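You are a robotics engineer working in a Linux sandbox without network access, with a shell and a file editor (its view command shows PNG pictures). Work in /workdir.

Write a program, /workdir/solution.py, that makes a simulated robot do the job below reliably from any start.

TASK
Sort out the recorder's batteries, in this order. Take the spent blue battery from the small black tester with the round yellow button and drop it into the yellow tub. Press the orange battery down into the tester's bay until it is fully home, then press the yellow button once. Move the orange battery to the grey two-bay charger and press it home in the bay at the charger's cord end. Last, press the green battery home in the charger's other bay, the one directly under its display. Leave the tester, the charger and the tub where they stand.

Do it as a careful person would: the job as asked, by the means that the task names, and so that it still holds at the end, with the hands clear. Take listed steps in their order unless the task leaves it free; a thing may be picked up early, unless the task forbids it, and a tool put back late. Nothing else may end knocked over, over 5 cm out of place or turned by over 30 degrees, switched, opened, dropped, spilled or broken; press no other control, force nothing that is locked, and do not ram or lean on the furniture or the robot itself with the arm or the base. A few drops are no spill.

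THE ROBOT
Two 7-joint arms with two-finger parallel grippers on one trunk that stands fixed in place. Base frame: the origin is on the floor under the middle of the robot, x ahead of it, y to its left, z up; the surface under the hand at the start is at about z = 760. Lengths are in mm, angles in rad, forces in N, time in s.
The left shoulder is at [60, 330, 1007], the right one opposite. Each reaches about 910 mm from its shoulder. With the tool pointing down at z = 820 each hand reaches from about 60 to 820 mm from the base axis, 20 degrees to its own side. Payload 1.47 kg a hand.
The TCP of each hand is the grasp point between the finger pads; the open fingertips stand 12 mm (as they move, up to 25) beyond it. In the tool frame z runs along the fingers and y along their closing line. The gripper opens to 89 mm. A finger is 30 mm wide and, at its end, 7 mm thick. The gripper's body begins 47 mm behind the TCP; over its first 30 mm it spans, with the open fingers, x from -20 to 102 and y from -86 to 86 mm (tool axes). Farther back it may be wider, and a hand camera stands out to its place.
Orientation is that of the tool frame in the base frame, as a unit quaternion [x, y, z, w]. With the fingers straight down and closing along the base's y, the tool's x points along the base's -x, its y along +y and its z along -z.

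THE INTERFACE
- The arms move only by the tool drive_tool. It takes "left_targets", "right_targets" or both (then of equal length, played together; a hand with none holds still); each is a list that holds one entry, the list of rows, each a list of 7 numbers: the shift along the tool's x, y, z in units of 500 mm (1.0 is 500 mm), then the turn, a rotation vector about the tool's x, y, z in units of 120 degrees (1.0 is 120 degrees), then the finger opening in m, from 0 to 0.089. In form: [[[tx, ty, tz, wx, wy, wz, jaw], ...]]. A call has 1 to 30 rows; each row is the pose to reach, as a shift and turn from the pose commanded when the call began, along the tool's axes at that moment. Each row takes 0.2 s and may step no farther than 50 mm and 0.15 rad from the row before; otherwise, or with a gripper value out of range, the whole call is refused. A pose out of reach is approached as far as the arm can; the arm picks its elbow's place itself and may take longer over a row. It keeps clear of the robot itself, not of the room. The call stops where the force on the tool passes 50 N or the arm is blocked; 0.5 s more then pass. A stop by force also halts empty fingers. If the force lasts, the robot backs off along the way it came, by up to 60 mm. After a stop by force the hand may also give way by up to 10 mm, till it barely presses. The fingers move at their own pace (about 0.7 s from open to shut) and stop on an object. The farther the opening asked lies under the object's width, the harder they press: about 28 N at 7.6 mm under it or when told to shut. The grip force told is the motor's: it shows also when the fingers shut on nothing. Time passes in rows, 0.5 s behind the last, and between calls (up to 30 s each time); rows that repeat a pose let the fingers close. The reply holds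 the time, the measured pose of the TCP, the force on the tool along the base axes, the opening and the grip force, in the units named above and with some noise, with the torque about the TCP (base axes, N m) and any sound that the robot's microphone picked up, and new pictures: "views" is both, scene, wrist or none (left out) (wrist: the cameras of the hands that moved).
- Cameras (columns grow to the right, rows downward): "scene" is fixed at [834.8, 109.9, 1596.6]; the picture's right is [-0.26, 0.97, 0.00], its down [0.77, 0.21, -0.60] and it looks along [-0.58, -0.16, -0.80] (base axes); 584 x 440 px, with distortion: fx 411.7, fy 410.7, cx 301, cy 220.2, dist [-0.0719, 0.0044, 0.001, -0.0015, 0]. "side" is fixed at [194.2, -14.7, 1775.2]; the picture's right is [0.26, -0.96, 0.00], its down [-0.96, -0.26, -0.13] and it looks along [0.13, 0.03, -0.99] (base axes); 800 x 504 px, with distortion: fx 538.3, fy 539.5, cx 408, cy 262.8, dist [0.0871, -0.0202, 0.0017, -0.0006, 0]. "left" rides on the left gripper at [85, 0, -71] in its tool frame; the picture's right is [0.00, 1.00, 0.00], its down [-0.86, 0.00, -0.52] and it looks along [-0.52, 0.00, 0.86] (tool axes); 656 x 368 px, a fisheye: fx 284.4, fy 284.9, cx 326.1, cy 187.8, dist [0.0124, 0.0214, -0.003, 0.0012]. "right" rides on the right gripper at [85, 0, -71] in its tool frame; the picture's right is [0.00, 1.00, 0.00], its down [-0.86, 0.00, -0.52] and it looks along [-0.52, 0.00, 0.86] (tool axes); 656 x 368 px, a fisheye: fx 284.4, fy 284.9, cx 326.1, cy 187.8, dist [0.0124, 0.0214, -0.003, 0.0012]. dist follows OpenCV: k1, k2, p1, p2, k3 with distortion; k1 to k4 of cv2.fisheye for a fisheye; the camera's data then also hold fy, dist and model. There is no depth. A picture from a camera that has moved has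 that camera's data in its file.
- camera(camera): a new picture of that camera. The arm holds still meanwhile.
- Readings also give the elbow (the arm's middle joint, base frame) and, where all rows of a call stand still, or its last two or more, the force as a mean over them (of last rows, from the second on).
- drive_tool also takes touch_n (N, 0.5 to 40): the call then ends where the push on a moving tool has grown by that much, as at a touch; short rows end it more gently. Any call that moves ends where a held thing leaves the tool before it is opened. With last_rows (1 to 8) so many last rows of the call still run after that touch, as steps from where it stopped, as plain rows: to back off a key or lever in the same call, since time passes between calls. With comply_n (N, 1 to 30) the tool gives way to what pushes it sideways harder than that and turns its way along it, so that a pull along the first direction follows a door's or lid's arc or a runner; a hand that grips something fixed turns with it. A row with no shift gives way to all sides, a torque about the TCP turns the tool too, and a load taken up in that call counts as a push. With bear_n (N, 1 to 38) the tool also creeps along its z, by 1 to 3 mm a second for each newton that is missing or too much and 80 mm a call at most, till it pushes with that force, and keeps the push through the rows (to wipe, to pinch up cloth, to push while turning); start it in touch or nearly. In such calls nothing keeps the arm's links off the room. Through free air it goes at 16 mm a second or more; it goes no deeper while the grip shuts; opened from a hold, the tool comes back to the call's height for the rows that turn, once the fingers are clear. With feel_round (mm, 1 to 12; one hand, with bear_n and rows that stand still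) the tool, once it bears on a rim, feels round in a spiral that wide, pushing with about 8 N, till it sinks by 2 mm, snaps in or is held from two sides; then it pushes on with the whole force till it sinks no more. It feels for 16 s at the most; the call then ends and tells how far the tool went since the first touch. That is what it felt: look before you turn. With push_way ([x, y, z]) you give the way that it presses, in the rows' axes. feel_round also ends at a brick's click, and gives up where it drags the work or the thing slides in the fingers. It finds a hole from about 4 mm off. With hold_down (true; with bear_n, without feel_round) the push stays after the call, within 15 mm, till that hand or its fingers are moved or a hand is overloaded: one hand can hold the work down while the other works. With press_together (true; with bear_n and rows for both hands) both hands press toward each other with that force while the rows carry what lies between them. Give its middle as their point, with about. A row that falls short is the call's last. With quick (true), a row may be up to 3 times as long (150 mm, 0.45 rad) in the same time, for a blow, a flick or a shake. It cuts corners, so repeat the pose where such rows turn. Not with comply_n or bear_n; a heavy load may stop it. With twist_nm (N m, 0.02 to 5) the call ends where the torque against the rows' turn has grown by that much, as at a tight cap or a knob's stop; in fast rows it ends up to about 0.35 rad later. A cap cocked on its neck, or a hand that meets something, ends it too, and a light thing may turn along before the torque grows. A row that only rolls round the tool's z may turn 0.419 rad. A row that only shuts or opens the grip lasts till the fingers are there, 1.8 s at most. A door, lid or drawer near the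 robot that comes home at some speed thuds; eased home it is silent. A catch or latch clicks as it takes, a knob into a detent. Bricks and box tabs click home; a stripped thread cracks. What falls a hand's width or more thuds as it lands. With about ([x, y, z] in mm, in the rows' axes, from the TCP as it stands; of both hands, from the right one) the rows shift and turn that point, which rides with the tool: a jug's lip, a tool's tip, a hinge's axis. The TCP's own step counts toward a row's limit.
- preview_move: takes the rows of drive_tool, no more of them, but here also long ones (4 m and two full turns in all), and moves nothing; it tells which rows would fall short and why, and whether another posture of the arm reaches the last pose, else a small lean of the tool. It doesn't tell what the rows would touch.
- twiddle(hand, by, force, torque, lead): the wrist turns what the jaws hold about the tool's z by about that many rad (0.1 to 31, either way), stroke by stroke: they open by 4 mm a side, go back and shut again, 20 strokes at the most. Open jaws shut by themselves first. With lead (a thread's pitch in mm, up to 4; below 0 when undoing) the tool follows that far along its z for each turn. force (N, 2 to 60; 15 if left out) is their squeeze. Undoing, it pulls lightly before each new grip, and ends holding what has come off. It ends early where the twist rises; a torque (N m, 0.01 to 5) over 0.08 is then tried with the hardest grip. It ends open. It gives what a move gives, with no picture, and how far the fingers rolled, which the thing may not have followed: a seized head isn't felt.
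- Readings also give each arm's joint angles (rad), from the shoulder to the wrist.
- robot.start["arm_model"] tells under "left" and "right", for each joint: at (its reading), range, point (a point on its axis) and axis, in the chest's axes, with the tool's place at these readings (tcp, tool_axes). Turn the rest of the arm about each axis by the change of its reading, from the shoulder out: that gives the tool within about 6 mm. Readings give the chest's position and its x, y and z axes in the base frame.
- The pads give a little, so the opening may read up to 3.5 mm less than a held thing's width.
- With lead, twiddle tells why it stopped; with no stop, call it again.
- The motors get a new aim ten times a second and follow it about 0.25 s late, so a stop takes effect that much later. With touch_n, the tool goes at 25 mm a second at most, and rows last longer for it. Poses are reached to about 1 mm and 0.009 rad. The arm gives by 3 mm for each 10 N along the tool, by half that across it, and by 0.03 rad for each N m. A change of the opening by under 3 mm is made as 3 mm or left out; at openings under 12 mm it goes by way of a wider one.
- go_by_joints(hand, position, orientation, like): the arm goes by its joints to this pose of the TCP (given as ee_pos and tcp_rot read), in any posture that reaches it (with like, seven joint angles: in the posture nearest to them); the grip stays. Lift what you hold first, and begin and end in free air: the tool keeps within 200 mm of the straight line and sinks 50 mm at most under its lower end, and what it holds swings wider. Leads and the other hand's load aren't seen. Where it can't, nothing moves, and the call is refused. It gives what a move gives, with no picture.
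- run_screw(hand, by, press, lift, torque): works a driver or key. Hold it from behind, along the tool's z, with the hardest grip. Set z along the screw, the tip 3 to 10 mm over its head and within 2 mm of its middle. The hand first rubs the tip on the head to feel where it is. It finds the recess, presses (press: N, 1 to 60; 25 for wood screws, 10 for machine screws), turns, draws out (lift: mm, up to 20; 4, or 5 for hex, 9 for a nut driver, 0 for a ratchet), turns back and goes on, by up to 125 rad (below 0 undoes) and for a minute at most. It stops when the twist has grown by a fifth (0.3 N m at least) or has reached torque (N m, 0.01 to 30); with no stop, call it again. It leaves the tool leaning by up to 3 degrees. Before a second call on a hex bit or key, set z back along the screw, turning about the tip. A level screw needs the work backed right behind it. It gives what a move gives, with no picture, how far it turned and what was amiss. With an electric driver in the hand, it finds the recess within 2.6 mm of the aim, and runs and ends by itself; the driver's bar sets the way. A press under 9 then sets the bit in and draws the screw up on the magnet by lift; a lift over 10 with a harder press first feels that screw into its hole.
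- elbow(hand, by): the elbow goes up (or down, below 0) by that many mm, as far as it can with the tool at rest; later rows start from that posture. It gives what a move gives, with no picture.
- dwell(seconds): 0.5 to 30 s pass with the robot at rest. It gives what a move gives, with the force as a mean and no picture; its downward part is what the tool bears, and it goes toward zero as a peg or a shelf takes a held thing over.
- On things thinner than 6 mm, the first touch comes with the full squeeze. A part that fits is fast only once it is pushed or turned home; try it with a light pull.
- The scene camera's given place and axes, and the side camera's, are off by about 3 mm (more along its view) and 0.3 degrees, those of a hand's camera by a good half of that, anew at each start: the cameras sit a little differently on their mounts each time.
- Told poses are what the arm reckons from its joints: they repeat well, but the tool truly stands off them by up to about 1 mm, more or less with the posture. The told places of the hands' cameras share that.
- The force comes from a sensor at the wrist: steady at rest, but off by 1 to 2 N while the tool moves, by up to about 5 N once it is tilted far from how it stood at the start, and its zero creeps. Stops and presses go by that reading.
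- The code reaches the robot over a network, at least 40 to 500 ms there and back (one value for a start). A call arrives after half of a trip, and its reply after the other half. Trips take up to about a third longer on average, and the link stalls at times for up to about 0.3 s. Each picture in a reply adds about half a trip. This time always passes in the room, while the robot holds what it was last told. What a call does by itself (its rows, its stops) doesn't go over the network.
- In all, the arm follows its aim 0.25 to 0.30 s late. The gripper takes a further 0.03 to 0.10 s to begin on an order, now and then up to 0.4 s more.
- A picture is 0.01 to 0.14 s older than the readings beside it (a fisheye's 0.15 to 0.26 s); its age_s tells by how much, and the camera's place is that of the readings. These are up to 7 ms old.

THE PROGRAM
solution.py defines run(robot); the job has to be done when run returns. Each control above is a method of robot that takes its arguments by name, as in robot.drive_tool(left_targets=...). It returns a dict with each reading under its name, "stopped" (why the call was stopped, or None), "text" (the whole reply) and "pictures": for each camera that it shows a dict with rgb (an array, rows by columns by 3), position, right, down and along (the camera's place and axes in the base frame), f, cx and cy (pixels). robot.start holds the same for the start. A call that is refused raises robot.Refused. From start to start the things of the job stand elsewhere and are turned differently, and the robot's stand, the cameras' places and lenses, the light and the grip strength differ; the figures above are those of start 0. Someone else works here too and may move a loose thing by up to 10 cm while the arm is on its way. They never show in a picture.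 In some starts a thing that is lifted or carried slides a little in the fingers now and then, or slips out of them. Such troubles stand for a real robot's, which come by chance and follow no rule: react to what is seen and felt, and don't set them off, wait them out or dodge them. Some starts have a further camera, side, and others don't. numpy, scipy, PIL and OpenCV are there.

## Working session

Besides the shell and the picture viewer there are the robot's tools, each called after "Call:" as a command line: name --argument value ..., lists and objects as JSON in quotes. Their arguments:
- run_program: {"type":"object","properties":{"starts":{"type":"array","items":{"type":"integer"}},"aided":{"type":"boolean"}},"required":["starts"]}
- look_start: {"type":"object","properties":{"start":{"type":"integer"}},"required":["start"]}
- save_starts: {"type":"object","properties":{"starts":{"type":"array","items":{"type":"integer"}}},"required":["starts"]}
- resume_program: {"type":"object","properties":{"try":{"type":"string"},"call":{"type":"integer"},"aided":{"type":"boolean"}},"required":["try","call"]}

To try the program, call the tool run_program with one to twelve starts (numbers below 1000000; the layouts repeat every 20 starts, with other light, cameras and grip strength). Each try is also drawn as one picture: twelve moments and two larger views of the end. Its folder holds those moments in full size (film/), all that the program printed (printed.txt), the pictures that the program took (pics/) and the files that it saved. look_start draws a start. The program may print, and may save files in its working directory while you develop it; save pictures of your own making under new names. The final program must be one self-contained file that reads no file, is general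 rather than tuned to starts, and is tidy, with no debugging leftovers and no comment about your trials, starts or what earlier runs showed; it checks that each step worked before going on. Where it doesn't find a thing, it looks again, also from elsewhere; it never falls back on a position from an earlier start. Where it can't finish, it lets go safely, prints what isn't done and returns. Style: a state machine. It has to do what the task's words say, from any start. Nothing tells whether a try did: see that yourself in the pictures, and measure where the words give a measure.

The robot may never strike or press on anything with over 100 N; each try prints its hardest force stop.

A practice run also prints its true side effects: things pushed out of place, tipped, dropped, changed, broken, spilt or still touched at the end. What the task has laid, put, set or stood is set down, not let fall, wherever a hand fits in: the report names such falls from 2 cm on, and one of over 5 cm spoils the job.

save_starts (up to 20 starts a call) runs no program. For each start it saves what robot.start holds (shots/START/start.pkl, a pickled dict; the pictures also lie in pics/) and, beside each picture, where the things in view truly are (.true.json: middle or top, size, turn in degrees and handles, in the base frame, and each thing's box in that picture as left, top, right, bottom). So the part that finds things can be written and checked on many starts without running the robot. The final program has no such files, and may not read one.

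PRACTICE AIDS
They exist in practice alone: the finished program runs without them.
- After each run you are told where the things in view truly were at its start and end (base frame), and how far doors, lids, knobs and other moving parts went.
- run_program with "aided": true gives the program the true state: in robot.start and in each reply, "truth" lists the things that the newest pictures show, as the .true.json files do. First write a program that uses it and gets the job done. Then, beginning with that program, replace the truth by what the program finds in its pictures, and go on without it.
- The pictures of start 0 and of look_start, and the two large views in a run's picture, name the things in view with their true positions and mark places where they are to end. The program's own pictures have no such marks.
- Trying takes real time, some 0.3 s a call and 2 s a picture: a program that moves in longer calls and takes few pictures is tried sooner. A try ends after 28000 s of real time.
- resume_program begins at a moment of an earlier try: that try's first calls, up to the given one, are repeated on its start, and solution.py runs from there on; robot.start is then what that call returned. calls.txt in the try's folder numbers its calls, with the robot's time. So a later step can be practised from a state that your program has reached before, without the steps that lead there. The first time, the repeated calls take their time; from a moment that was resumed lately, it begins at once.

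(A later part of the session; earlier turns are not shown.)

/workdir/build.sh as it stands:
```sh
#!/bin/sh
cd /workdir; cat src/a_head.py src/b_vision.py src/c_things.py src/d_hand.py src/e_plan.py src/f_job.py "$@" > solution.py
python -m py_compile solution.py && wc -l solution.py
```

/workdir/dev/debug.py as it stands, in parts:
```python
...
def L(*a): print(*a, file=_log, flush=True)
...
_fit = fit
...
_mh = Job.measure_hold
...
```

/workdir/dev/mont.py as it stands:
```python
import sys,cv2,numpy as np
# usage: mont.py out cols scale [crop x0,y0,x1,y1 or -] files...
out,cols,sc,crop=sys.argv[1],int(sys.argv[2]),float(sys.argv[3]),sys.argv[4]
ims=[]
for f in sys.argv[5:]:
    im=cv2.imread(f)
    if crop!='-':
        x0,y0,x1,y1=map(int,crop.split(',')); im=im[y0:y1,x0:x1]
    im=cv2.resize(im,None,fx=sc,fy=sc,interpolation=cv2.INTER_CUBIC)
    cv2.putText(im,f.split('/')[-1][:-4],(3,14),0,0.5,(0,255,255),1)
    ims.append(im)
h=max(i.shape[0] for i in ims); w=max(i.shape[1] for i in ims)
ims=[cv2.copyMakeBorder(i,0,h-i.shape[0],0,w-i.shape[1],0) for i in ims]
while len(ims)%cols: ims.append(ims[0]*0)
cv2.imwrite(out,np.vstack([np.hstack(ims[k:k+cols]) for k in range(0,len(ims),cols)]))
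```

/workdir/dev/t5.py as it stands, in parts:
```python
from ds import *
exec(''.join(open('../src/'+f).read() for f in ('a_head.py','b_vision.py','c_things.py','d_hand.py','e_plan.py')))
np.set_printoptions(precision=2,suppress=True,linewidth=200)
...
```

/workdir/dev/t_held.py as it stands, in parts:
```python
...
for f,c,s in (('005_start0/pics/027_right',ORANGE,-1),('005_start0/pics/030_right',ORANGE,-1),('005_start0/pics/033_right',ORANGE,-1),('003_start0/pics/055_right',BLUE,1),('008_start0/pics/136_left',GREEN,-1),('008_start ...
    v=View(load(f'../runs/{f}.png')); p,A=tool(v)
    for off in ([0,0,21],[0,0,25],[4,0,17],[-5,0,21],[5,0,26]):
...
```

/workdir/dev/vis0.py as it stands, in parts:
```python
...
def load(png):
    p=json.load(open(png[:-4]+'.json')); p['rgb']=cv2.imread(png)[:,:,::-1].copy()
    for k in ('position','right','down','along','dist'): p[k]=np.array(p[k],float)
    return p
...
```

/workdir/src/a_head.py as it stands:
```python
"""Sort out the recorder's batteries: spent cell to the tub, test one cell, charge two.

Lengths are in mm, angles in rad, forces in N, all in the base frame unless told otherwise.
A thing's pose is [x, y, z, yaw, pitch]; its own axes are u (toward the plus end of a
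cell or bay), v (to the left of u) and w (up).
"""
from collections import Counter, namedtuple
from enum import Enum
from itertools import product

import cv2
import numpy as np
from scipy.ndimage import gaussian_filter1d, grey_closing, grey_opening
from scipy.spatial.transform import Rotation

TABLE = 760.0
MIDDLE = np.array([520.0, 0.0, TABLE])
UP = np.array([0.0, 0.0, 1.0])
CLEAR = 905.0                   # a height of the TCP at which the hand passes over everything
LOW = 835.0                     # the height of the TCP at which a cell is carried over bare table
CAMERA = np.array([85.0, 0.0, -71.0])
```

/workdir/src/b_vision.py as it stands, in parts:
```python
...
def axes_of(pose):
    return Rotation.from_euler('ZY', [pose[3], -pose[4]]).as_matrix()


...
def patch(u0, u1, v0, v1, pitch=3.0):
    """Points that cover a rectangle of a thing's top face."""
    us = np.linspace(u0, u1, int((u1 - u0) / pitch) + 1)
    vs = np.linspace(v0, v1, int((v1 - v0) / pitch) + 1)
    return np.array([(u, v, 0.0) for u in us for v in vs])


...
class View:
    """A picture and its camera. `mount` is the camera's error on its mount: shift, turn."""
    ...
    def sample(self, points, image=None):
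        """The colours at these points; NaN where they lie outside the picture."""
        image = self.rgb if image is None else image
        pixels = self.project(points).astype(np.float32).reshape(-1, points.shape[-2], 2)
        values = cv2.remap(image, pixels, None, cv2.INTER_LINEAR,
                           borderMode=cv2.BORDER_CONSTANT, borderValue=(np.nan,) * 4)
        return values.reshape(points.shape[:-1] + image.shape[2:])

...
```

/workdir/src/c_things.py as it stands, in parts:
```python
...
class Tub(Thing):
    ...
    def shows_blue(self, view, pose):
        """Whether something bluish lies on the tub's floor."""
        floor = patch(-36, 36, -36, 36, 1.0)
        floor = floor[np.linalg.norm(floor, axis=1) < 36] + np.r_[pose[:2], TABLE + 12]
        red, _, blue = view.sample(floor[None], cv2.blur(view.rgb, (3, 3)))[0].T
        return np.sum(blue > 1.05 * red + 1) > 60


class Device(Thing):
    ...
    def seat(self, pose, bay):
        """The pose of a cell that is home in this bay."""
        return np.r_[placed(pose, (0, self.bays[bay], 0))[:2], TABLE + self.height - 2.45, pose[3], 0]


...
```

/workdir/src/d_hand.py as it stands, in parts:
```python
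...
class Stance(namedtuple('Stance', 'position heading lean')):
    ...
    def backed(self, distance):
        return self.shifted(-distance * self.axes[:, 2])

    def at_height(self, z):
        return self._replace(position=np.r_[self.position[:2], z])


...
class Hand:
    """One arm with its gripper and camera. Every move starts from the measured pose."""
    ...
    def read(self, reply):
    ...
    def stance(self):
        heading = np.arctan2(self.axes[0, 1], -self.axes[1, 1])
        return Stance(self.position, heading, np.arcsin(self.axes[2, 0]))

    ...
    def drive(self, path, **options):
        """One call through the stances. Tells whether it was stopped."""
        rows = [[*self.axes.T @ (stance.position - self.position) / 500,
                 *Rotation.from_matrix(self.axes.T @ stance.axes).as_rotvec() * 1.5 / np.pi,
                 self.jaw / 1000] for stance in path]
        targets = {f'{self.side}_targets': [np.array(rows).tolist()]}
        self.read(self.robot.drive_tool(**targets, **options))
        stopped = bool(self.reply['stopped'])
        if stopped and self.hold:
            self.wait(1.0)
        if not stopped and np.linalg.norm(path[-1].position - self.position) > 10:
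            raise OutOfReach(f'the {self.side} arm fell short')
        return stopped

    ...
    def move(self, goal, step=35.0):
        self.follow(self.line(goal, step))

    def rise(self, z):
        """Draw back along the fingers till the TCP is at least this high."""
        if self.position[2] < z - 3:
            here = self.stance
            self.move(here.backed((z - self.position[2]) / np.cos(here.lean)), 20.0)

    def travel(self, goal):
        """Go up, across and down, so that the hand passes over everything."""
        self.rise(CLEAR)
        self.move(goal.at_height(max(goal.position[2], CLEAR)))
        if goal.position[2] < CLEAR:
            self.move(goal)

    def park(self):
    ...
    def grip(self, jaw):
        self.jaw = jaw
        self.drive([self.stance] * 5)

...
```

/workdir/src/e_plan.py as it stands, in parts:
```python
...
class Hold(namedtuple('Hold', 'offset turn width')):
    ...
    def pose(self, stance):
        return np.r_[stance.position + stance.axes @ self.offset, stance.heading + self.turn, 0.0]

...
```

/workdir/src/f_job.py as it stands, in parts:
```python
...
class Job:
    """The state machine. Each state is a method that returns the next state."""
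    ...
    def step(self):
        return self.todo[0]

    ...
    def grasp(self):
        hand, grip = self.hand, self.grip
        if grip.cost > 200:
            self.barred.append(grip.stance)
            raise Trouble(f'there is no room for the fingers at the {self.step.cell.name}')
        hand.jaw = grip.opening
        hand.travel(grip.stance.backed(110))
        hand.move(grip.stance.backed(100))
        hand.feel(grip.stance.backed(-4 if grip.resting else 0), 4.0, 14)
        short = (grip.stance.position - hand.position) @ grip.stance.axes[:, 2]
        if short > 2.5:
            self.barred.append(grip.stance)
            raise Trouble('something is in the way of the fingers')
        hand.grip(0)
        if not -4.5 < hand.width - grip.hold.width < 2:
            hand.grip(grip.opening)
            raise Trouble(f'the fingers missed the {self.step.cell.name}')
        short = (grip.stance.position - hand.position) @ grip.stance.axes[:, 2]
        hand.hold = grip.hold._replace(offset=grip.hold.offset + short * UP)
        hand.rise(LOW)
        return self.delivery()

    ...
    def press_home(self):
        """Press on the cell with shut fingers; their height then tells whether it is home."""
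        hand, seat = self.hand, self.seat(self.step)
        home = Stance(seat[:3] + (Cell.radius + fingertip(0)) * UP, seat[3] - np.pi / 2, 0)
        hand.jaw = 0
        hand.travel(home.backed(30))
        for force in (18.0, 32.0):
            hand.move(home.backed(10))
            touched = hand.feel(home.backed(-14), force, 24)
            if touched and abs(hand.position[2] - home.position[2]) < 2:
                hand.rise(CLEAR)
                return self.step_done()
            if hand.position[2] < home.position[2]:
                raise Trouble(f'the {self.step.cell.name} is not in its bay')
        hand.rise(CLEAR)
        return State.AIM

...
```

```bash
cd /workdir; awk '/begin_step/{f=1} f' runs/015_start3/log.txt | grep -v "see tub\|^   look" | cut -c1-190 | sed 's/stopped in row/ST/; s/(right hand): the force on the tool changed by as much as was asked/touch/; s/(left hand): the force on the tool changed by as much as was asked/touch/' | head -230
```

```text
== begin_step t=76 left todo=5
== find_cell t=76 left todo=5
   l 2 zmax 905 to [478.4  26.3 905. ] h-36 l0.00 err [0.1 0.1 0.3] w88.8 q7 0.1  
   l 11 zmax 1050 to [ 330.  350. 1050.] h0 l0.00 err [-0.1  0.3 -0.3] w88.8 q7 -0.0  
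   r 9 zmax 1034 to [ 509.  -161.5  905. ] h20 l0.25 err [-0.6  1.7 -0.1] w88.8 q7 0.0  
   see blue battery 110.0 0.5s [ 569.6 -138.9  770.7] 89.7 s1.22 u0.91; [ 569.6 -139.5  779.8] 90.1 s1.21 u0.82;
   see tester 110.0 0.3s [ 590.2 -139.4  779.4] 89.9 s1.17 u1.00; [ 590.2 -139.4  779.6] 89.9 s1.17 u1.00;
   see charger 110.0 0.5s [514.9   0.8 786.6] 94.1 s1.21 u1.00; [514.9   0.8 786.6] 94.1 s1.21 u1.00;
== aim t=84 right todo=5
   grip cost 8.9 [ 569.6 -138.9  803.6] turn 90 lean 0 off [ 0.   0.  25.3] open 62 rest True direct True 0.1s
   r 4 zmax 914 to [ 569.6 -138.9  913.6] h-0 l0.00 err [ 0.5 -0.4  0.2] w88.8 q7 0.3  
   see tester 110.0 0.4s [ 589.3 -139.2  780.1] 89.6 s1.22 u1.00; [ 589.3 -139.2  780. ] 89.6 s1.22 u1.00;
   see charger 110.0 0.5s [514.2   1.1 786.4] 94.3 s1.21 u0.83; [514.2   1.1 786.4] 94.3 s1.21 u0.83;
   fit blue battery [ 569.3 -139.7  780.7] [90.9 -2.3] u0.73 like 1.25
== aim t=88 right todo=5
   grip cost 8.9 [ 569.3 -139.7  803.6] turn 90 lean 0 off [ 0.   0.  25.3] open 62 rest True direct True 0.1s
== grasp t=88 right todo=5
   r 1 zmax 914 to [ 569.3 -139.7  913.6] h1 l0.00 err [ 0.8 -0.   0.4] w62.0 q7 0.3  
   r 1 zmax 904 to [ 569.3 -139.7  903.6] h1 l0.00 err [-0.7 -0.5 -0.6] w62.0 q7 0.3  
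   r 15 zmax 881 to [ 569.3 -139.7  799.6] h1 l0.00 err [0.6 0.3 2.9] w62.0 q7 0.3 {'touch_n': 4.0} ST 15 touch; the
   r 5 zmax 802 to [ 569.9 -139.4  802.5] h1 l0.00 err [0.7 0.4 2.1] w50.4 q7 0.3  
   r 2 zmax 835 to [ 570.6 -139.   835. ] h1 l0.00 err [-1.4 -0.4 -2.6] w50.4 q7 0.3  
== drop t=100 right todo=5
   r 16 zmax 905 to [ 354. -149.  905.] h20 l0.00 err [-0.6  0.7 -0.7] w50.4 q7 0.2  
   r 1 zmax 885 to [ 353.  -148.7  885. ] h20 l0.00 err [-0.7 -0.3 -0.4] w50.4 q7 0.2  
   r 4 zmax 864 to [ 353.  -148.7  840. ] h20 l0.00 err [0.8 0.9 0.6] w50.4 q7 0.2 {'touch_n': 3.0} 
   r 5 zmax 841 to [ 353.8 -147.8  840.6] h20 l-0.00 err [ 0.  -0.2  0.1] w55.2 q7 0.2  
   r 5 zmax 841 to [ 353.8 -148.   840.7] h20 l-0.00 err [ 0.   0.1 -0.1] w30.4 q7 0.2  
   r 4 zmax 905 to [ 354.  -147.8  905. ] h20 l-0.00 err [ 0.  -0.4 -0.3] w30.4 q7 0.2  
== check_tub t=113 right todo=5
   r 2 zmax 905 to [ 292.7 -170.6  905. ] h20 l0.25 err [-0.7 -0.3 -0.3] w30.4 q7 0.3  
== find_cell t=115 right todo=5
   r 7 zmax 905 to [ 509.3 -161.5  905. ] h20 l0.25 err [ 0.5 -0.2  0.6] w30.4 q7 0.0  
   see blue battery 110.0 0.6s [472.9 -19.  786.1] -85.7 s0.12 u0.55; [465.   -9.3 768.2] 94.8 s0.12 u0.55;
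   r 3 zmax 990 to [ 464.8 -177.7  990. ] h20 l0.45 err [-0.1  0.1 -0.8] w30.4 q7 0.1  
   see blue battery 450 1.5s [499.7 178.9 785.1] -22.4 s0.21 u0.45; [560.5 180.1 787. ] 39.2 s0.24 u0.36;
   r 7 zmax 1050 to [ 330. -350. 1050.] h0 l0.00 err [-1.1  0.2 -0.2] w30.4 q7 0.1  
   see blue battery 450 1.9s [481.6 179.4 786.6] 121.8 s0.32 u0.55; [564.7 172.7 765.7] -97.6 s0.20 u0.45;
   see blue battery 450 2.5s [483.  195.8 768.2] 87.1 s0.17 u0.45; [563.1 181.9 785.9] 71.0 s0.17 u0.45;
   r 12 zmax 1045 to [555.5 -38.  990. ] h20 l0.45 err [-1.1 -0.6 -3. ] w30.4 q7 0.3  
   see blue battery 450 1.3s [560.1 228.5 785.2] -23.5 s0.17 u0.45; [556.4 188.6 766.9] 38.6 s0.26 u0.27;
   r 8 zmax 990 to [ 548.8 -300.   990. ] h0 l0.45 err [-0.5  1.2 -0.5] w30.4 q7 0.2  
   see blue battery 450 1.1s [473.1 -19.6 784.3] -86.1 s0.12 u0.55; [467.3  -6.8 768.6] -85.6 s0.11 u0.55;
   r 10 zmax 990 to [294.8 -71.5 990. ] h40 l0.45 err [-0.1  1.3 -0.3] w30.4 q7 0.1  
   see blue battery 450 1.1s [ 352.5 -145.4  769.2] 110.5 s0.83 u1.00; [ 351.3 -141.5  780.8] 111.3 s0.72 u0.91;
   r 5 zmax 973 to [ 303.7 -186.4  905. ] h40 l0.25 err [-0.1  0.2  0.8] w30.4 q7 -0.1  
   see blue battery 110.0 0.5s [ 351.6 -144.7  772.5] 111.2 s0.47 u1.00; [ 351.6 -144.7  772.6] 111.2 s0.47 u1.00;
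   r 8 zmax 990 to [ 360.7 -409.5  990. ] h80 l0.45 err [-0.1 -0.7 -0.2] w30.4 q7 -1.4  
   see blue battery 450 0.8s
   r 11 zmax 1050 to [ 330. -350. 1050.] h0 l0.00 err [-0.4  0.1 -0.4] w30.4 q7 0.1  
   l 7 zmax 1041 to [548.8 300.  990. ] h0 l0.45 err [-0.4 -0.9  0. ] w88.8 q7 0.1  
   see blue battery 450 1.4s [559.  167.3 788.5] -152.6 s0.24 u0.45; [566.8 178.9 785.8] 47.4 s0.23 u0.36;
   l 11 zmax 990 to [360.7 190.5 990. ] h80 l0.45 err [-1.3  0.6  0.2] w88.8 q7 1.9  
   see blue battery 450 1.6s [498.5 172.1 786.1] -26.3 s0.20 u0.36; [585.5 176.9 769.5] 83.6 s0.12 u0.45;
== begin_step t=164 left todo=4
== find_cell t=164 left todo=4
   see orange battery 450 1.9s [477.2 -95.9 767.5] -3.9 s1.23 u1.00; [492.9 -89.3 785.8] -3.9 s1.23 u0.91;
   see orange battery 450 1.2s [481.2 -91.9 766.5] -3.9 s0.76 u1.00; [470.9 -96.8 784.5] -3.3 s0.76 u0.82;
   see orange battery 450 1.6s [481.2 -94.7 768.4] -7.1 s1.21 u1.00; [473.2 -85.6 783.7] -7.4 s1.20 u1.00;
   see orange battery 450 2.8s [482.4 -88.6 767.3] -6.2 s1.24 u1.00; [482.5 -91.6 784.6] -6.3 s1.24 u1.00;
   l 11 zmax 1050 to [ 330.  350. 1050.] h0 l0.00 err [-0.2 -0.1 -0.3] w88.8 q7 0.1  
   r 9 zmax 1034 to [ 422.4 -110.4  905. ] h20 l0.25 err [-0.4  0.9  1.7] w30.4 q7 0.2  
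   see orange battery 110.0 0.5s [484.5 -90.5 765.6] -5.4 s1.25 u1.00; [484.5 -90.5 765.6] -5.4 s1.25 u1.00;
   see tester 110.0 0.3s [493.1  16.6 780.9] 93.7 s0.20 u0.62; [ 437.8 -290.2  778.7] -181.3 s0.26 u0.38;
   see charger 110.0 0.2s [514.9   0.6 786.8] 94.0 s-1.04 u0.81;
== aim t=180 right todo=4
   grip cost 0.1 [484.5 -90.5 788. ] turn 90 lean 0 off [ 0.   0.  20.8] open 62 rest False direct True 0.2s
   r 16 zmax 906 to [484.5 -90.5 905. ] h-95 l0.00 err [0.1 0.4 0.5] w30.4 q7 2.2  
   r 1 zmax 898 to [484.5 -90.5 898. ] h-95 l0.00 err [ 0.3 -0.4 -0.2] w30.4 q7 2.2  
   see tester 110.0 0.4s [ 590.  -137.9  779.4] 90.4 s0.92 u1.00; [ 590.  -137.9  779.5] 90.4 s0.92 u1.00;
   see charger 110.0 0.5s [525.  -22.9 781.4] -103.8 s1.16 u0.43; [498.1 -20.9 792.6] -95.1 s0.82 u0.29;
   fit orange battery [484.3 -90.3 766.4] [-5.3 -1.4] u1.00 like 1.24
== aim t=187 right todo=4
   grip cost 0.0 [484.3 -90.3 788. ] turn 90 lean 0 off [ 0.   0.  20.8] open 62 rest False direct True 0.1s
== grasp t=187 right todo=4
   r 1 zmax 905 to [484.5 -90.6 905. ] h-95 l-0.00 err [-0.3 -0.2  0.2] w62.4 q7 2.2  
   r 1 zmax 905 to [484.3 -90.3 905. ] h-95 l0.00 err [ 0.8 -0.1  0.3] w62.4 q7 2.2  
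   r 1 zmax 898 to [484.3 -90.3 898. ] h-95 l0.00 err [-0.7  0.3 -0.7] w62.4 q7 2.2  
   r 1 zmax 888 to [484.3 -90.3 888. ] h-95 l0.00 err [ 0.1 -0.1  0.5] w62.4 q7 2.2  
   r 15 zmax 867 to [484.3 -90.3 788. ] h-95 l0.00 err [ 0.9  0.6 -0.1] w62.4 q7 2.2 {'touch_n': 4.0} 
   r 5 zmax 788 to [485.2 -89.7 787.9] h-95 l-0.00 err [0.1 0.  0.2] w50.4 q7 2.2  
   r 3 zmax 835 to [485.3 -89.9 835. ] h-95 l-0.00 err [-0.3 -0.4 -0.5] w50.4 q7 2.2  
== insert t=201 right todo=4
   r 13 zmax 846 to [ 549.  -138.2  845.8] h0 l0.00 err [0.3 0.2 0. ] w50.4 q7 0.5  
   see tester 110.0 0.2s [ 588.4 -138.6  780. ] 90.4 s1.21 u1.00; [ 588.4 -138.6  780. ] 90.4 s1.21 u1.00;
      held [ 0.7  0.5 -1.1] z 823.8 u0.91 like 1.26
      held [0.7 0.5 1.9] z 823.8 u0.91 like 1.26
      held [ 0.7  0.5 -4.1] z 823.9 u0.91 like 1.26
      held [0.7 0.6 4.8] z 823.7 u0.91 like 1.26
      held [ 0.8 -1.6  4.5] z 820.5 u0.64 like 0.55
   hold [ 0.  0. 21.] -> [-0.5 -0.  22.1]
   r 1 zmax 846 to [ 567.7 -138.7  845.9] h0 l0.00 err [-0.1  1.  -0.2] w50.4 q7 0.5  
   r 4 zmax 831 to [ 567.7 -138.7  814. ] h0 l0.00 err [ 0.2 -0.5 -0.1] w50.4 q7 0.5 {'touch_n': 4.0} 
   r 1 zmax 814 to [ 567.7 -138.7  813.5] h0 l0.00 err [-0.  -0.1  0.4] w50.4 q7 0.5  
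   r 11 zmax 812 to [ 567.7 -138.7  800. ] h0 l0.00 err [0.1 0.  4.9] w50.4 q7 0.5 {'touch_n': 2.5} 
   r 5 zmax 805 to [ 567.8 -138.7  804.9] h0 l-0.00 err [-0.1  0.1  0. ] w56.4 q7 0.5  
   r 6 zmax 905 to [ 567.5 -138.6  905. ] h0 l0.00 err [-0.5 -0.4 -0.7] w56.4 q7 0.4  
== find_cell t=217 right todo=4
   r 4 zmax 905 to [ 507.2 -160.6  905. ] h20 l0.25 err [0.6 0.3 0.5] w56.4 q7 -0.0  
   see orange battery 110.0 0.5s [ 568.8 -138.9  777.4] 90.1 s1.26 u1.00; [ 568.8 -138.9  776.9] 90.1 s1.26 u1.00;
   see tester 110.0 0.3s [ 589.3 -138.4  779.4] 90.3 s1.17 u1.00; [ 589.3 -138.4  779.5] 90.3 s1.17 u1.00;
   see charger 110.0 0.5s [514.7   0.8 786.3] 94.2 s1.21 u1.00; [514.7   0.8 786.3] 94.2 s1.21 u1.00;
== press_home t=220 right todo=4
   r 4 zmax 905 to [ 568.1 -138.5  905. ] h0 l0.00 err [-0.1 -0.1 -0.2] w0.0 q7 0.4  
   r 2 zmax 872 to [ 568.1 -138.5  839.7] h0 l0.00 err [0.7 0.1 0.7] w0.0 q7 0.5  
   r 1 zmax 820 to [ 568.1 -138.5  819.7] h0 l0.00 err [-0.3  0.1 -0.2] w0.0 q7 0.5  
   r 20 zmax 819 to [ 568.1 -138.5  795.7] h0 l0.00 err [ 2.7  1.3 15. ] w0.0 q7 0.5 {'touch_n': 18.0} ST 18 touch; 
   r 5 zmax 905 to [ 570.  -137.2  905. ] h0 l0.01 err [-0.2  0.  -0.5] w0.0 q7 0.4  
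== begin_step t=230 right todo=3
== press_key t=230 right todo=3
   r 4 zmax 905 to [ 529.3 -160.2  905. ] h20 l0.25 err [0.8 0.7 0.2] w0.0 q7 0.0  
   see tester 110.0 0.3s [ 590.7 -137.7  779.7] 90.1 s1.18 u1.00; [ 590.7 -137.8  779.5] 90.2 s1.18 u1.00;
   r 4 zmax 905 to [ 599.9 -116.7  905. ] h0 l0.00 err [-0.7 -0.6  0. ] w0.0 q7 0.5  
   r 2 zmax 870 to [ 599.9 -116.7  835. ] h0 l0.00 err [0.6 1.  0.1] w0.0 q7 0.5  
   r 1 zmax 812 to [ 599.9 -116.7  812. ] h0 l0.00 err [-0.8 -0.2  0.9] w0.0 q7 0.5  
   r 17 zmax 813 to [ 599.9 -116.7  813. ] h0 l0.00 err [ 0.1 -0.1 12.5] w0.0 q7 0.5 {'touch_n': 8.0, 'last_rows': 2}  heard: click
== recover t=239 right todo=3
   r 4 zmax 905 to [ 600.2 -116.8  905. ] h-0 l-0.00 err [-0.2  0.   0. ] w0.0 q7 0.5  
== press_key t=243 right todo=3
   r 4 zmax 905 to [ 530.7 -159.6  905. ] h20 l0.25 err [-0.2 -0.   0. ] w0.0 q7 0.0  
   see tester 110.0 0.2s [ 591.6 -137.3  779.5] 90.2 s1.18 u1.00; [ 591.6 -137.3  779.7] 90.2 s1.18 u1.00;
== begin_step t=245 right todo=2
== find_cell t=245 right todo=2
   r 1 zmax 905 to [ 508.8 -160.7  905. ] h20 l0.25 err [ 0.5 -0.5  0.9] w0.0 q7 -0.0  
   see orange battery 110.0 0.4s [ 570.9 -137.8  777.1] 90.2 s1.26 u1.00; [ 570.9 -137.8  776.4] 90.2 s1.26 u1.00;
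   see tester 110.0 0.2s [ 591.8 -137.4  779.4] 90.2 s1.17 u1.00; [ 591.7 -137.4  779.5] 90.2 s1.17 u1.00;
   see charger 110.0 0.3s [514.8   0.6 786.5] 94.1 s1.21 u1.00; [514.8   0.6 786.5] 94.1 s1.21 u1.00;
== aim t=247 right todo=2
   grip cost 9.6 [ 570.9 -137.8  803.6] turn 90 lean 0 off [ 0.   0.  25.3] open 62 rest True direct True 0.1s
   r 4 zmax 914 to [ 570.9 -137.8  913.6] h0 l0.00 err [-0.4 -0.7 -0.7] w0.0 q7 0.4  
   see tester 110.0 0.2s [ 591.  -137.1  779.8] 90.0 s1.22 u1.00; [ 591.  -137.1  780. ] 90.0 s1.22 u1.00;
   see charger 110.0 0.3s [514.2   1.2 786.2] 94.1 s1.23 u0.90; [514.2   1.2 786.2] 94.1 s1.23 u0.90;
   fit orange battery [ 570.8 -137.8  780.5] [90.1  0.8] u0.91 like 1.28
== aim t=251 right todo=2
   grip cost 9.6 [ 570.8 -137.8  803.6] turn 90 lean 0 off [ 0.   0.  25.3] open 62 rest True direct True 0.1s
== grasp t=251 right todo=2
   r 1 zmax 914 to [ 570.8 -137.8  913.6] h0 l0.00 err [0.3 0.5 0.3] w62.0 q7 0.4  
   r 1 zmax 904 to [ 570.8 -137.8  903.6] h0 l0.00 err [0.6 0.6 0.2] w62.0 q7 0.5  
   r 15 zmax 881 to [ 570.8 -137.8  799.6] h0 l0.00 err [0.3 0.  2.6] w62.0 q7 0.5 {'touch_n': 4.0} ST 15 touch; the
   r 5 zmax 802 to [ 571.1 -137.8  802.2] h0 l-0.01 err [ 0.1 -0.1  2.3] w50.4 q7 0.5  
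   r 2 zmax 835 to [ 571.1 -137.9  835. ] h0 l0.00 err [-1.2 -0.8 -2.5] w50.4 q7 0.5  
== insert t=263 right todo=2
   r 11 zmax 852 to [487.3  -0.7 852. ] h4 l0.00 err [-0.3  0.3  1. ] w50.4 q7 0.7  
   see charger 110.0 0.2s [514.3   0.5 786.6] 94.0 s1.20 u0.98; [514.3   0.5 786.6] 94.0 s1.20 u0.98;
      held [ 0.6  1.3 -0.7] z 825.8 u1.00 like 1.27
      held [0.6 1.4 2.1] z 825.7 u1.00 like 1.27
      held [ 0.6  1.2 -3.7] z 825.9 u1.00 like 1.27
      held [0.6 1.4 5.1] z 825.6 u1.00 like 1.27
      held [-0.9 -3.4 -2.1] z 815.4 u0.55 like 0.46
   hold [ 0.   0.  26.2] -> [-1.3 -0.  26.9]
   r 1 zmax 853 to [487.9  -1.4 852.7] h4 l0.00 err [0.4 0.8 0.1] w50.4 q7 0.7  
   r 3 zmax 828 to [487.9  -1.4 825.1] h4 l0.00 err [-0.2 -0.6  0. ] w50.4 q7 0.7 {'touch_n': 4.0} 
   r 1 zmax 825 to [487.9  -1.4 824.6] h4 l0.00 err [-0.2 -0.6  0.3] w50.4 q7 0.7  
   r 11 zmax 823 to [487.9  -1.4 811.1] h4 l0.00 err [0.1 1.3 8.9] w50.4 q7 0.7 {'touch_n': 2.5} 
   r 1 zmax 826 to [487.9  -1.4 826.1] h4 l0.00 err [-0.1 -0.7  0.3] w50.4 q7 0.7  
   r 2 zmax 827 to [487.8  -0.5 825.1] h4 l0.00 err [ 0.1  0.9 -0.1] w50.4 q7 0.7 {'touch_n': 4.0} 
   r 1 zmax 825 to [487.8  -0.5 824.6] h4 l0.00 err [-0.4 -0.7 -0.3] w50.4 q7 0.7  
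   r 11 zmax 823 to [487.8  -0.5 811.1] h4 l0.00 err [ 0.5 -0.1  9.2] w50.4 q7 0.7 {'touch_n': 2.5} 
   r 1 zmax 826 to [487.8  -0.5 826.1] h4 l0.00 err [-0.2  0.4 -0.7] w50.4 q7 0.7  
   r 2 zmax 827 to [487.9  -2.3 825.1] h4 l0.00 err [-0.1 -0.6  0.5] w50.4 q7 0.7 {'touch_n': 4.0} 
   r 1 zmax 825 to [487.9  -2.3 824.6] h4 l0.00 err [-0.   0.4 -0.1] w50.4 q7 0.7  
   r 11 zmax 823 to [487.9  -2.3 811.1] h4 l0.00 err [ 0.3  0.1 -0.2] w50.4 q7 0.7 {'touch_n': 2.5} 
   r 5 zmax 811 to [488.2  -2.2 810.9] h4 l-0.01 err [ 0.  -0.1  0. ] w56.4 q7 0.7  
   r 5 zmax 905 to [488.8  -2.3 905. ] h4 l-0.01 err [-0.9 -0.   0. ] w56.4 q7 0.7  
== find_cell t=289 right todo=2
   r 6 zmax 905 to [437.7 -42.5 905. ] h40 l0.25 err [ 0.9 -0.3  0.2] w56.4 q7 -0.1  
   see orange battery 110.0 0.4s [488.2  -1.3 782.3] 94.5 s1.25 u1.00; [488.2  -1.4 782.2] 94.5 s1.25 u1.00;
   see tester 110.0 0.1s [ 591.1 -137.   779.9] 91.1 s1.16 u1.00; [ 591.  -136.9  780.1] 91.1 s1.16 u1.00;
   see charger 110.0 0.4s [515.1   0.7 787.4] 94.0 s1.20 u0.81; [515.1   0.7 787.4] 94.0 s1.20 u0.81;
== press_home t=291 right todo=2
   r 5 zmax 905 to [487.4  -1.2 905. ] h4 l0.00 err [ 0.   0.2 -1.2] w0.0 q7 0.7  
   r 2 zmax 875 to [487.4  -1.2 845.9] h4 l0.00 err [0.  0.  1.4] w0.0 q7 0.7  
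   r 1 zmax 826 to [487.4  -1.2 825.9] h4 l0.00 err [-0.6  0.3 -0.3] w0.0 q7 0.7  
   r 20 zmax 825 to [487.4  -1.2 801.9] h4 l0.00 err [ 0.8  0.7 14.8] w0.0 q7 0.7 {'touch_n': 18.0} ST 18 touch; the
   r 5 zmax 905 to [488.6  -0.5 905. ] h4 l-0.00 err [-0.6 -0.6 -0.8] w0.0 q7 0.7  
== begin_step t=302 right todo=1
== find_cell t=302 right todo=1
   see green battery 450 1.3s [711.8 118.9 768.8] 7.5 s1.26 u1.00; [720.7 119.7 785.4] 7.6 s1.26 u1.00;
   see green battery 450 0.8s [561.3 201.1 785.6] -38.2 s0.36 u0.45; [574.7 217.3 767.2] -35.5 s0.26 u0.45;
   see green battery 450 1.0s [713.2 116.6 768.7] 6.6 s0.64 u1.00; [695.1 117.3 784.6] 6.0 s0.61 u1.00;
   see green battery 450 1.9s [711.9 116.5 784.3] 9.0 s0.92 u1.00; [715.3 122.7 768.1] 8.8 s0.91 u1.00;
   r 12 zmax 1050 to [ 330. -350. 1050.] h0 l0.00 err [ 1.  -1.2 -0.1] w0.0 q7 -0.0  
   l 12 zmax 1038 to [651.8 140.7 905. ] h-20 l0.25 err [1.4 2.4 1.6] w88.8 q7 -0.1  
   see green battery 110.0 0.6s [719.2 119.6 770.6] 8.7 s1.23 u1.00; [719.4 119.7 768.1] 8.7 s1.23 u1.00;
   see charger 110.0 0.3s [516.7   0.1 786.8] 94.0 s1.23 u0.64; [516.7   0.1 786.8] 94.0 s1.23 u0.64;
== aim t=314 left todo=1
   grip cost 0.6 [719.2 119.6 791.4] turn 90 lean 0 off [ 0.   0.  20.8] open 62 rest False direct True 0.1s
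   l 9 zmax 906 to [719.2 119.6 905. ] h-81 l0.00 err [-0.7 -0.5 -0.6] w88.8 q7 -1.1  
   l 1 zmax 901 to [719.2 119.6 901.4] h-81 l0.00 err [ 0.9 -0.4 -0.8] w88.8 q7 -1.1  
   see tester 110.0 0.1s [ 591.1 -137.   779.9] 91.1 s-1.10 u0.00;
   see charger 110.0 0.3s [546.3 172.6 787.7] 109.7 s0.22 u0.26; [519.4   0.9 786.8] 51.7 s0.08 u0.31;
   fit green battery [719.2 119.6 768.2] [ 8.6 -0.7] u1.00 like 1.18
== aim t=321 left todo=1
   grip cost 0.8 [719.2 119.6 789. ] turn 90 lean 0 off [ 0.   0.  20.8] open 62 rest False direct True 0.1s
== grasp t=321 left todo=1
   l 1 zmax 905 to [720.1 119.  905. ] h-81 l0.00 err [-0.1 -0.2  0.3] w62.0 q7 -1.1  
   l 1 zmax 905 to [719.2 119.6 905. ] h-81 l0.00 err [-0.6  0.2  0.4] w62.0 q7 -1.1  
   l 1 zmax 899 to [719.2 119.6 899. ] h-81 l0.00 err [0.7 0.1 0.2] w62.0 q7 -1.1  
   l 1 zmax 889 to [719.2 119.6 889. ] h-81 l0.00 err [-0.8  0.3 -0.8] w62.0 q7 -1.1  
   l 15 zmax 867 to [719.2 119.6 789. ] h-81 l0.00 err [ 0.5  0.  -0.4] w62.0 q7 -1.1 {'touch_n': 4.0} 
   l 5 zmax 789 to [719.7 119.6 788.6] h-81 l-0.00 err [ 0.  -0.4  0.1] w50.4 q7 -1.1  
   l 3 zmax 835 to [719.7 119.4 835. ] h-81 l0.00 err [-0.6 -0.3  0.7] w50.4 q7 -1.1  
== insert t=333 left todo=1
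   l 18 zmax 852 to [489.7  -1.8 852. ] h4 l0.00 err [ 0.2 -0.4 -1.2] w50.4 q7 0.7  
   see charger 110.0 0.3s [516.8   0.3 787.5] 93.9 s1.20 u0.81; [516.8   0.3 787.5] 93.9 s1.20 u0.81;
      held [-0.4  1.6 -0.9] z 829.1 u1.00 like 1.23
      held [-0.3  1.7  2. ] z 829.0 u1.00 like 1.23
      held [-0.3  1.6 -3.9] z 829.2 u1.00 like 1.23
      held [-0.3  1.9  4.9] z 828.9 u1.00 like 1.23
      held [-0.2  0.3  6.7] z 827.7 u0.91 like 0.82
   hold [ 0.   0.  20.5] -> [-1.6  0.  21.4]
   l 2 zmax 850 to [512.7   0.  850.5] h4 l0.00 err [ 0.1 -0.   0.2] w50.4 q7 0.6  
   l 4 zmax 837 to [512.7   0.  819.5] h4 l0.00 err [-0.  -0.1  0.2] w50.4 q7 0.6 {'touch_n': 4.0} 
   l 1 zmax 819 to [512.7   0.  819. ] h4 l0.00 err [ 0.3 -0.2 -0.5] w50.4 q7 0.6  
   l 11 zmax 818 to [512.7   0.  805.5] h4 l0.00 err [-0.   0.3  4.9] w50.4 q7 0.7 {'touch_n': 2.5} 
   l 5 zmax 810 to [512.7   0.3 810.4] h4 l0.00 err [ 0.  -0.1  0. ] w56.4 q7 0.7  
   l 5 zmax 905 to [512.5   0.2 905. ] h4 l0.00 err [0.4 1.2 0.2] w56.4 q7 0.7  
== find_cell t=350 left todo=1
   l 7 zmax 905 to [462.2  41.  905. ] h-40 l0.25 err [-0.4 -0.5 -0.1] w56.4 q7 -0.1  
   see green battery 110.0 0.4s [512.7  -0.3 780.2] 93.4 s1.16 u1.00; [512.7  -0.6 782.8] 93.4 s1.16 u1.00;
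   see tester 110.0 0.2s [ 591.1 -137.   779.9] 91.1 s-1.10 u0.00; [495.1  -6.  781.4] 130.0 s-0.07 u0.50;
   see charger 110.0 0.4s [517.4  -0.1 788.4] 94.1 s1.20 u0.76; [517.4  -0.1 788.4] 94.1 s1.20 u0.76;
== press_home t=353 left todo=1
   l 7 zmax 905 to [511.7  -0.5 905. ] h4 l0.00 err [-0.2  0.  -0.4] w0.0 q7 0.7  
   l 2 zmax 875 to [511.7  -0.5 845.9] h4 l0.00 err [ 0.5 -0.7  1. ] w0.0 q7 0.7  
   l 1 zmax 826 to [511.7  -0.5 825.9] h4 l0.00 err [-0.   0.9 -0.1] w0.0 q7 0.7  
   l 20 zmax 825 to [511.7  -0.5 801.9] h4 l0.00 err [ 0.8 -0.4 14.5] w0.0 q7 0.7 {'touch_n': 18.0} ST 18 touch; the 
   l 5 zmax 905 to [512.3  -0.9 905. ] h4 l0.00 err [-1.   0.5 -0.2] w0.0 q7 0.7  
== begin_step t=364 left todo=0
== final_check t=364 left todo=0
```

```bash
cd /workdir; python - <<'EOF'
import re,numpy as np
E=[]
for f in ('runs/015_start3/log.txt','runs/014_start3/log.txt'):
  prev=None
  for l in open(f):
    m=re.match(r'   ([rl]) (\d+) .*to \[(.*?)\] .*err \[(.*?)\]',l)
    if not m: continue
    e=np.array(m[4].split(),float); p=np.array(m[3].split(),float)
    ok='stopped' not in l and abs(e).max()<2
    if prev and ok and prev[0]==m[1] and prev[3]: E.append((*prev[1],*e,np.linalg.norm(p-prev[2]),int(m[2]),'touch' in l))
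    prev=(m[1],e,p,ok)
E=np.array(E)
for lab,k in (('all',E[:,6]>=0),('<3',E[:,6]<3),('3-20',(E[:,6]>=3)&(E[:,6]<20)),('20-60',(E[:,6]>=20)&(E[:,6]<60)),('>60',E[:,6]>=60),('touch',E[:,8]>0)):
    a=E[k]; print(lab,len(a),'std',a[:,3:6].std(0).round(2),'corr',[round(np.corrcoef(a[:,i],a[:,3+i])[0,1],2) for i in range(3)])
EOF
ls runs/015_start3/pics | grep png | tr '\n' ' '; grep -c . runs/015_start3/calls.txt; awk '$2>110 && $2<117' runs/015_start3/calls.txt
```

```text
all 182 std [0.52 0.46 0.5 ] corr [np.float64(-0.36), np.float64(-0.27), np.float64(-0.29)]
<3 18 std [0.35 0.44 0.26] corr [np.float64(0.05), np.float64(-0.43), np.float64(-0.2)]
3-20 29 std [0.48 0.37 0.47] corr [np.float64(-0.55), np.float64(0.07), np.float64(-0.37)]
20-60 41 std [0.45 0.44 0.51] corr [np.float64(-0.3), np.float64(-0.45), np.float64(-0.36)]
>60 94 std [0.58 0.49 0.51] corr [np.float64(-0.4), np.float64(-0.22), np.float64(-0.27)]
touch 9 std [0.36 0.57 0.31] corr [np.float64(-0.5), np.float64(-0.88), np.float64(-0.19)]
000_left.png 000_right.png 000_scene.png 000_side.png 007_right.png 011_right.png 015_right.png 019_right.png 024_right.png 029_right.png 035_right.png 043_left.png 048_left.png 053_left.png 059_left.png 065_right.png 066_scene.png 067_side.png 070_right.png 081_right.png 090_right.png 094_right.png 097_right.png 100_scene.png 101_side.png 105_right.png 108_right.png 112_right.png 115_right.png 119_right.png 123_left.png 127_left.png 132_right.png 133_scene.png 134_side.png 138_right.png 150_right.png 161_right.png 170_right.png 180_right.png 183_right.png 184_scene.png 185_side.png 188_right.png 197_right.png 218_right.png 228_left.png 229_scene.png 230_side.png 234_left.png 245_left.png 256_left.png 264_left.png 230
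69 111.5 s drive_tool
70 112.9 s drive_tool
71 114.0 s drive_tool
72 115.0 s dwell
73 115.1 s camera
```

View /workdir/runs/015_start3/film.png

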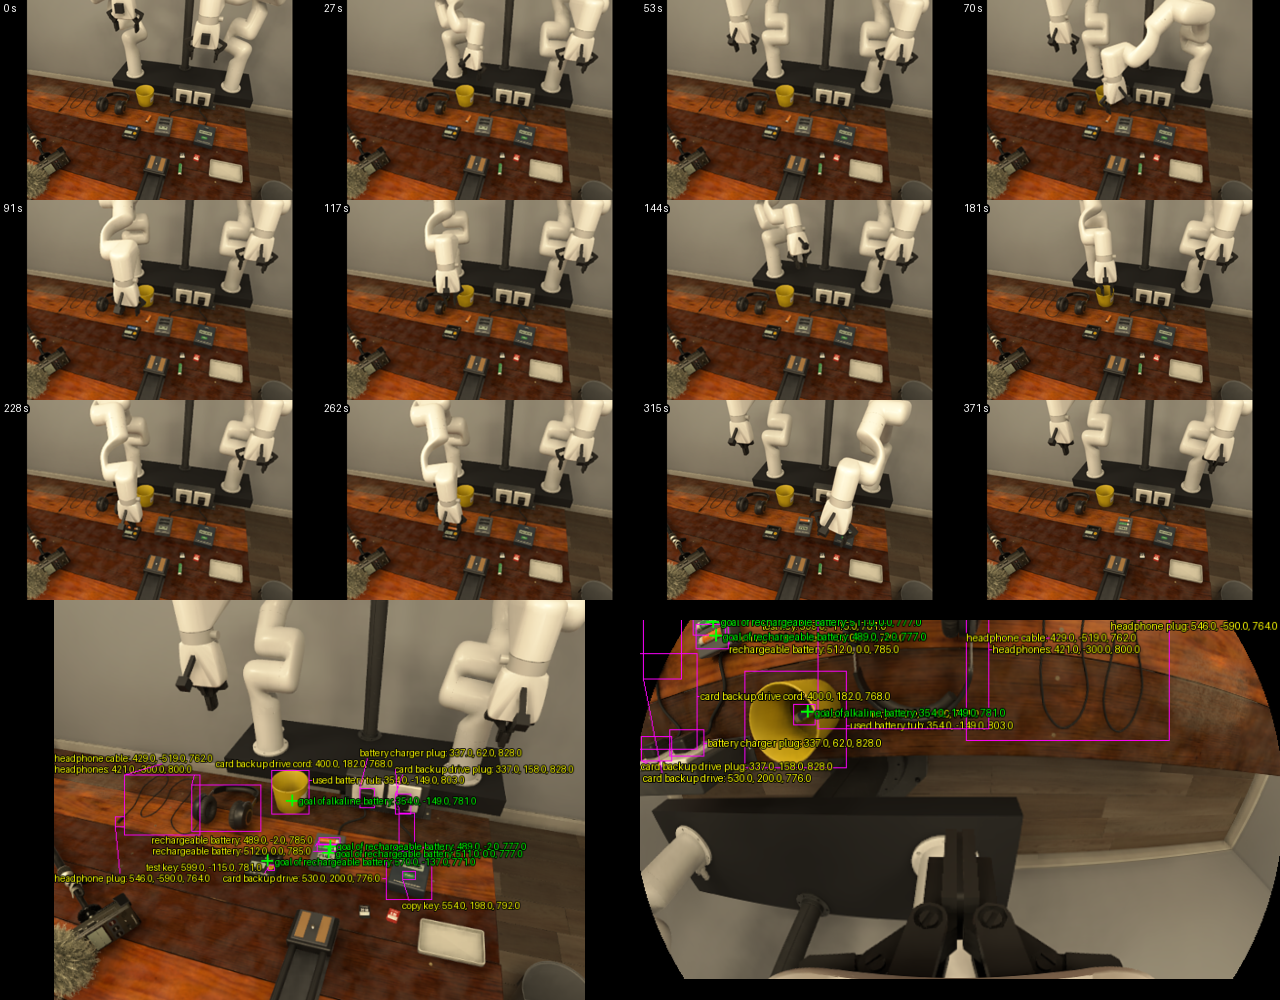

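```bash
cd /workdir; python dev/mont.py v/a.png 3 2.2 200,20,460,240 runs/015_start3/pics/090_right.png runs/015_start3/pics/115_right.png runs/015_start3/pics/015_right.png; cd dev; cat > t6.py <<'EOF'
from vis0 import load
exec(''.join(open('../src/'+f).read() for f in ('a_head.py','b_vision.py','c_things.py')))
np.set_printoptions(precision=2,suppress=True,linewidth=200)
for f,c in (('015_start3/pics/090_right',(354,-149)),('015_start3/pics/115_right',(354,-149)),('015_start3/pics/015_right',(354,-149)),('005_start0/pics/016_right',(295,-41))):
    v=View(load(f'../runs/{f}.png'))
    floor = patch(-36, 36, -36, 36, 1.0)
    floor = floor[np.linalg.norm(floor, axis=1) < 36] + np.r_[c, TABLE + 12]
    r,g,b = v.sample(floor[None], cv2.blur(v.rgb, (3, 3)))[0].T
    q=(b+2)/(r+2)
    print(f,[int((q>t).sum()) for t in (.3,.4,.5,.6,.7,.8,.9,1.05)],np.median(r),np.median(g),np.median(b))
EOF
python t6.py
```

```text
015_start3/pics/090_right [667, 580, 493, 413, 370, 296, 154, 31] 44.498264 32.256943 2.8530817
015_start3/pics/115_right [692, 609, 510, 433, 391, 341, 200, 59] 45.716255 32.512154 3.0798612
015_start3/pics/015_right [0, 0, 0, 0, 0, 0, 0, 0] 67.93229 45.963867 2.0052085
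005_start0/pics/016_right [1027, 639, 563, 470, 396, 343, 289, 163] 35.921875 27.556423 3.5804038
```

View /workdir/v/a.png

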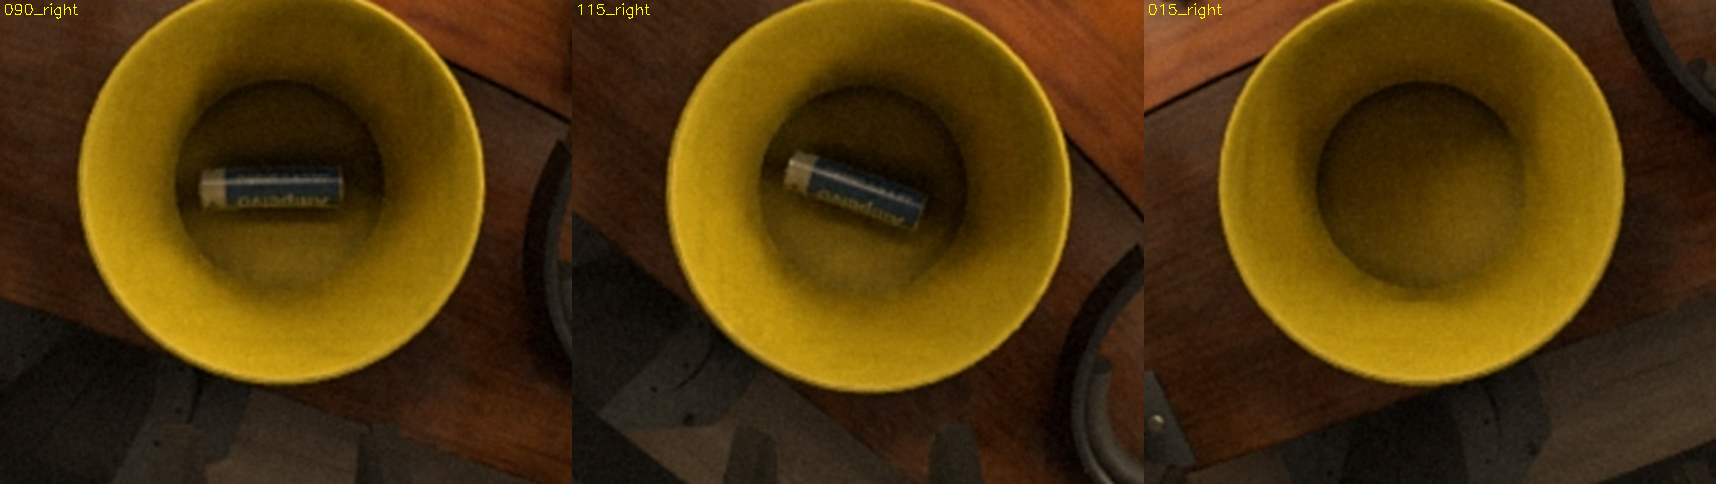

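```bash
cd /workdir/src; cat > ../dev/sub.py <<'EOF'
def sub(p,*pairs):
    p='/workdir/'+(p if '/' in p else 'src/'+p)
    s=open(p).read()
    for a,b in pairs:
        assert a in s,(p,a)
        s=s.replace(a,b)
    open(p,'w').write(s)
def between(p,a,b,new):
    p='/workdir/'+(p if '/' in p else 'src/'+p)
    s=open(p).read(); i=s.index(a); j=s.index(b,i)
    open(p,'w').write(s[:i]+new+s[j:])
EOF
cd ../dev; python - <<'EOF'
from sub import *
sub('c_things.py',("np.sum(blue > 1.05 * red + 1) > 60","np.sum(blue > 0.55 * red + 1) > 120"),("Whether something bluish lies on the tub's floor.","Whether something much bluer than the tub lies on its floor."))
sub('d_hand.py',("if not stopped and np.linalg.norm(path[-1].position - self.position) > 10:",
"missed = np.linalg.norm(path[-1].position - self.position)\n        if missed > 10 and not stopped and 'last_rows' not in options:"),
('''        self.rise(CLEAR)
        self.move(goal.at_height(max(goal.position[2], CLEAR)))
        if goal.position[2] < CLEAR:
            self.move(goal)
''','''        if np.linalg.norm(goal.position - self.position) + 100 * np.abs(goal.axes - self.axes).max() > 20:
            self.rise(CLEAR)
            if goal.position[2] < CLEAR - 8:
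                self.move(goal.at_height(CLEAR))
        self.move(goal)
'''))
sub('f_job.py',("        hand.move(grip.stance.backed(100))\n",""),("abs(hand.position[2] - home.position[2]) < 2:","abs(hand.position[2] - home.position[2] - 0.5) < 2.3:"))
open('/workdir/dev/debug.py','a').write('''
_feel = Hand.feel
def _f(self, goal, force, slow, retreat=0.0):
    r = _feel(self, goal, force, slow, retreat)
    if force == 2.5:
        job = _job[0]; seat = job.seat(job.step); p = self.hold.pose(self.stance)
        d = axes_of(seat).T @ (p[:3] - seat[:3])
        L(f'INS {self.side} {job.step.cell.name[:5]} {job.step.goal.name} u {d[0]:.2f} v {d[1]:.2f} w {d[2]:.2f} heldu {_job[1]:.2f} touched {r}')
    return r
Hand.feel = _f
_job = [None, 0]
def _m(self):
    _job[0] = self; hand = self.hand; a = hand.hold.offset; e = hand.hold.pose(hand.stance)
    _mh(self); L('   hold', a, '->', hand.hold.offset)
    p = hand.hold.pose(hand.stance)
    _job[1] = (axes_of(p).T @ (_fit(self.step.cell, [self.view], p, (1, 1.5, 3, .03, .03), (2, 1.5)).pose[:3] - p[:3]))[0]
Job.measure_hold = _m
''')
EOF
cat > ../lg.sh <<'EOF'
#!/bin/sh
# lg.sh run [from-pattern]: compact log
awk "/${2:-begin_step}/{f=1} f" $1/log.txt | grep -v "^   look" | sed 's/stopped in row/ST/; s/(\(right\|left\) hand): the force on the tool changed by as much as was asked.*/touch/' | cut -c1-190
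EOF
cat > ../st.sh <<'EOF'
#!/bin/sh
for d in "$@"; do echo "$d: $(grep '^== ' $d/log.txt | awk '{printf "%s ", $2}' | sed 's/begin_step/|/g; s/find_cell/find/g; s/press_/p_/g; s/calibrate/cal/g')"; grep "^INS\|mount" $d/log.txt; grep -h "grip cost" $d/log.txt | grep -v "turn 90 lean 0 off \[ 0\. .*open 62" | cut -c1-140; done
EOF
chmod +x ../lg.sh ../st.sh; ../build.sh dev/debug.py
```

```text
1348 solution.py
```

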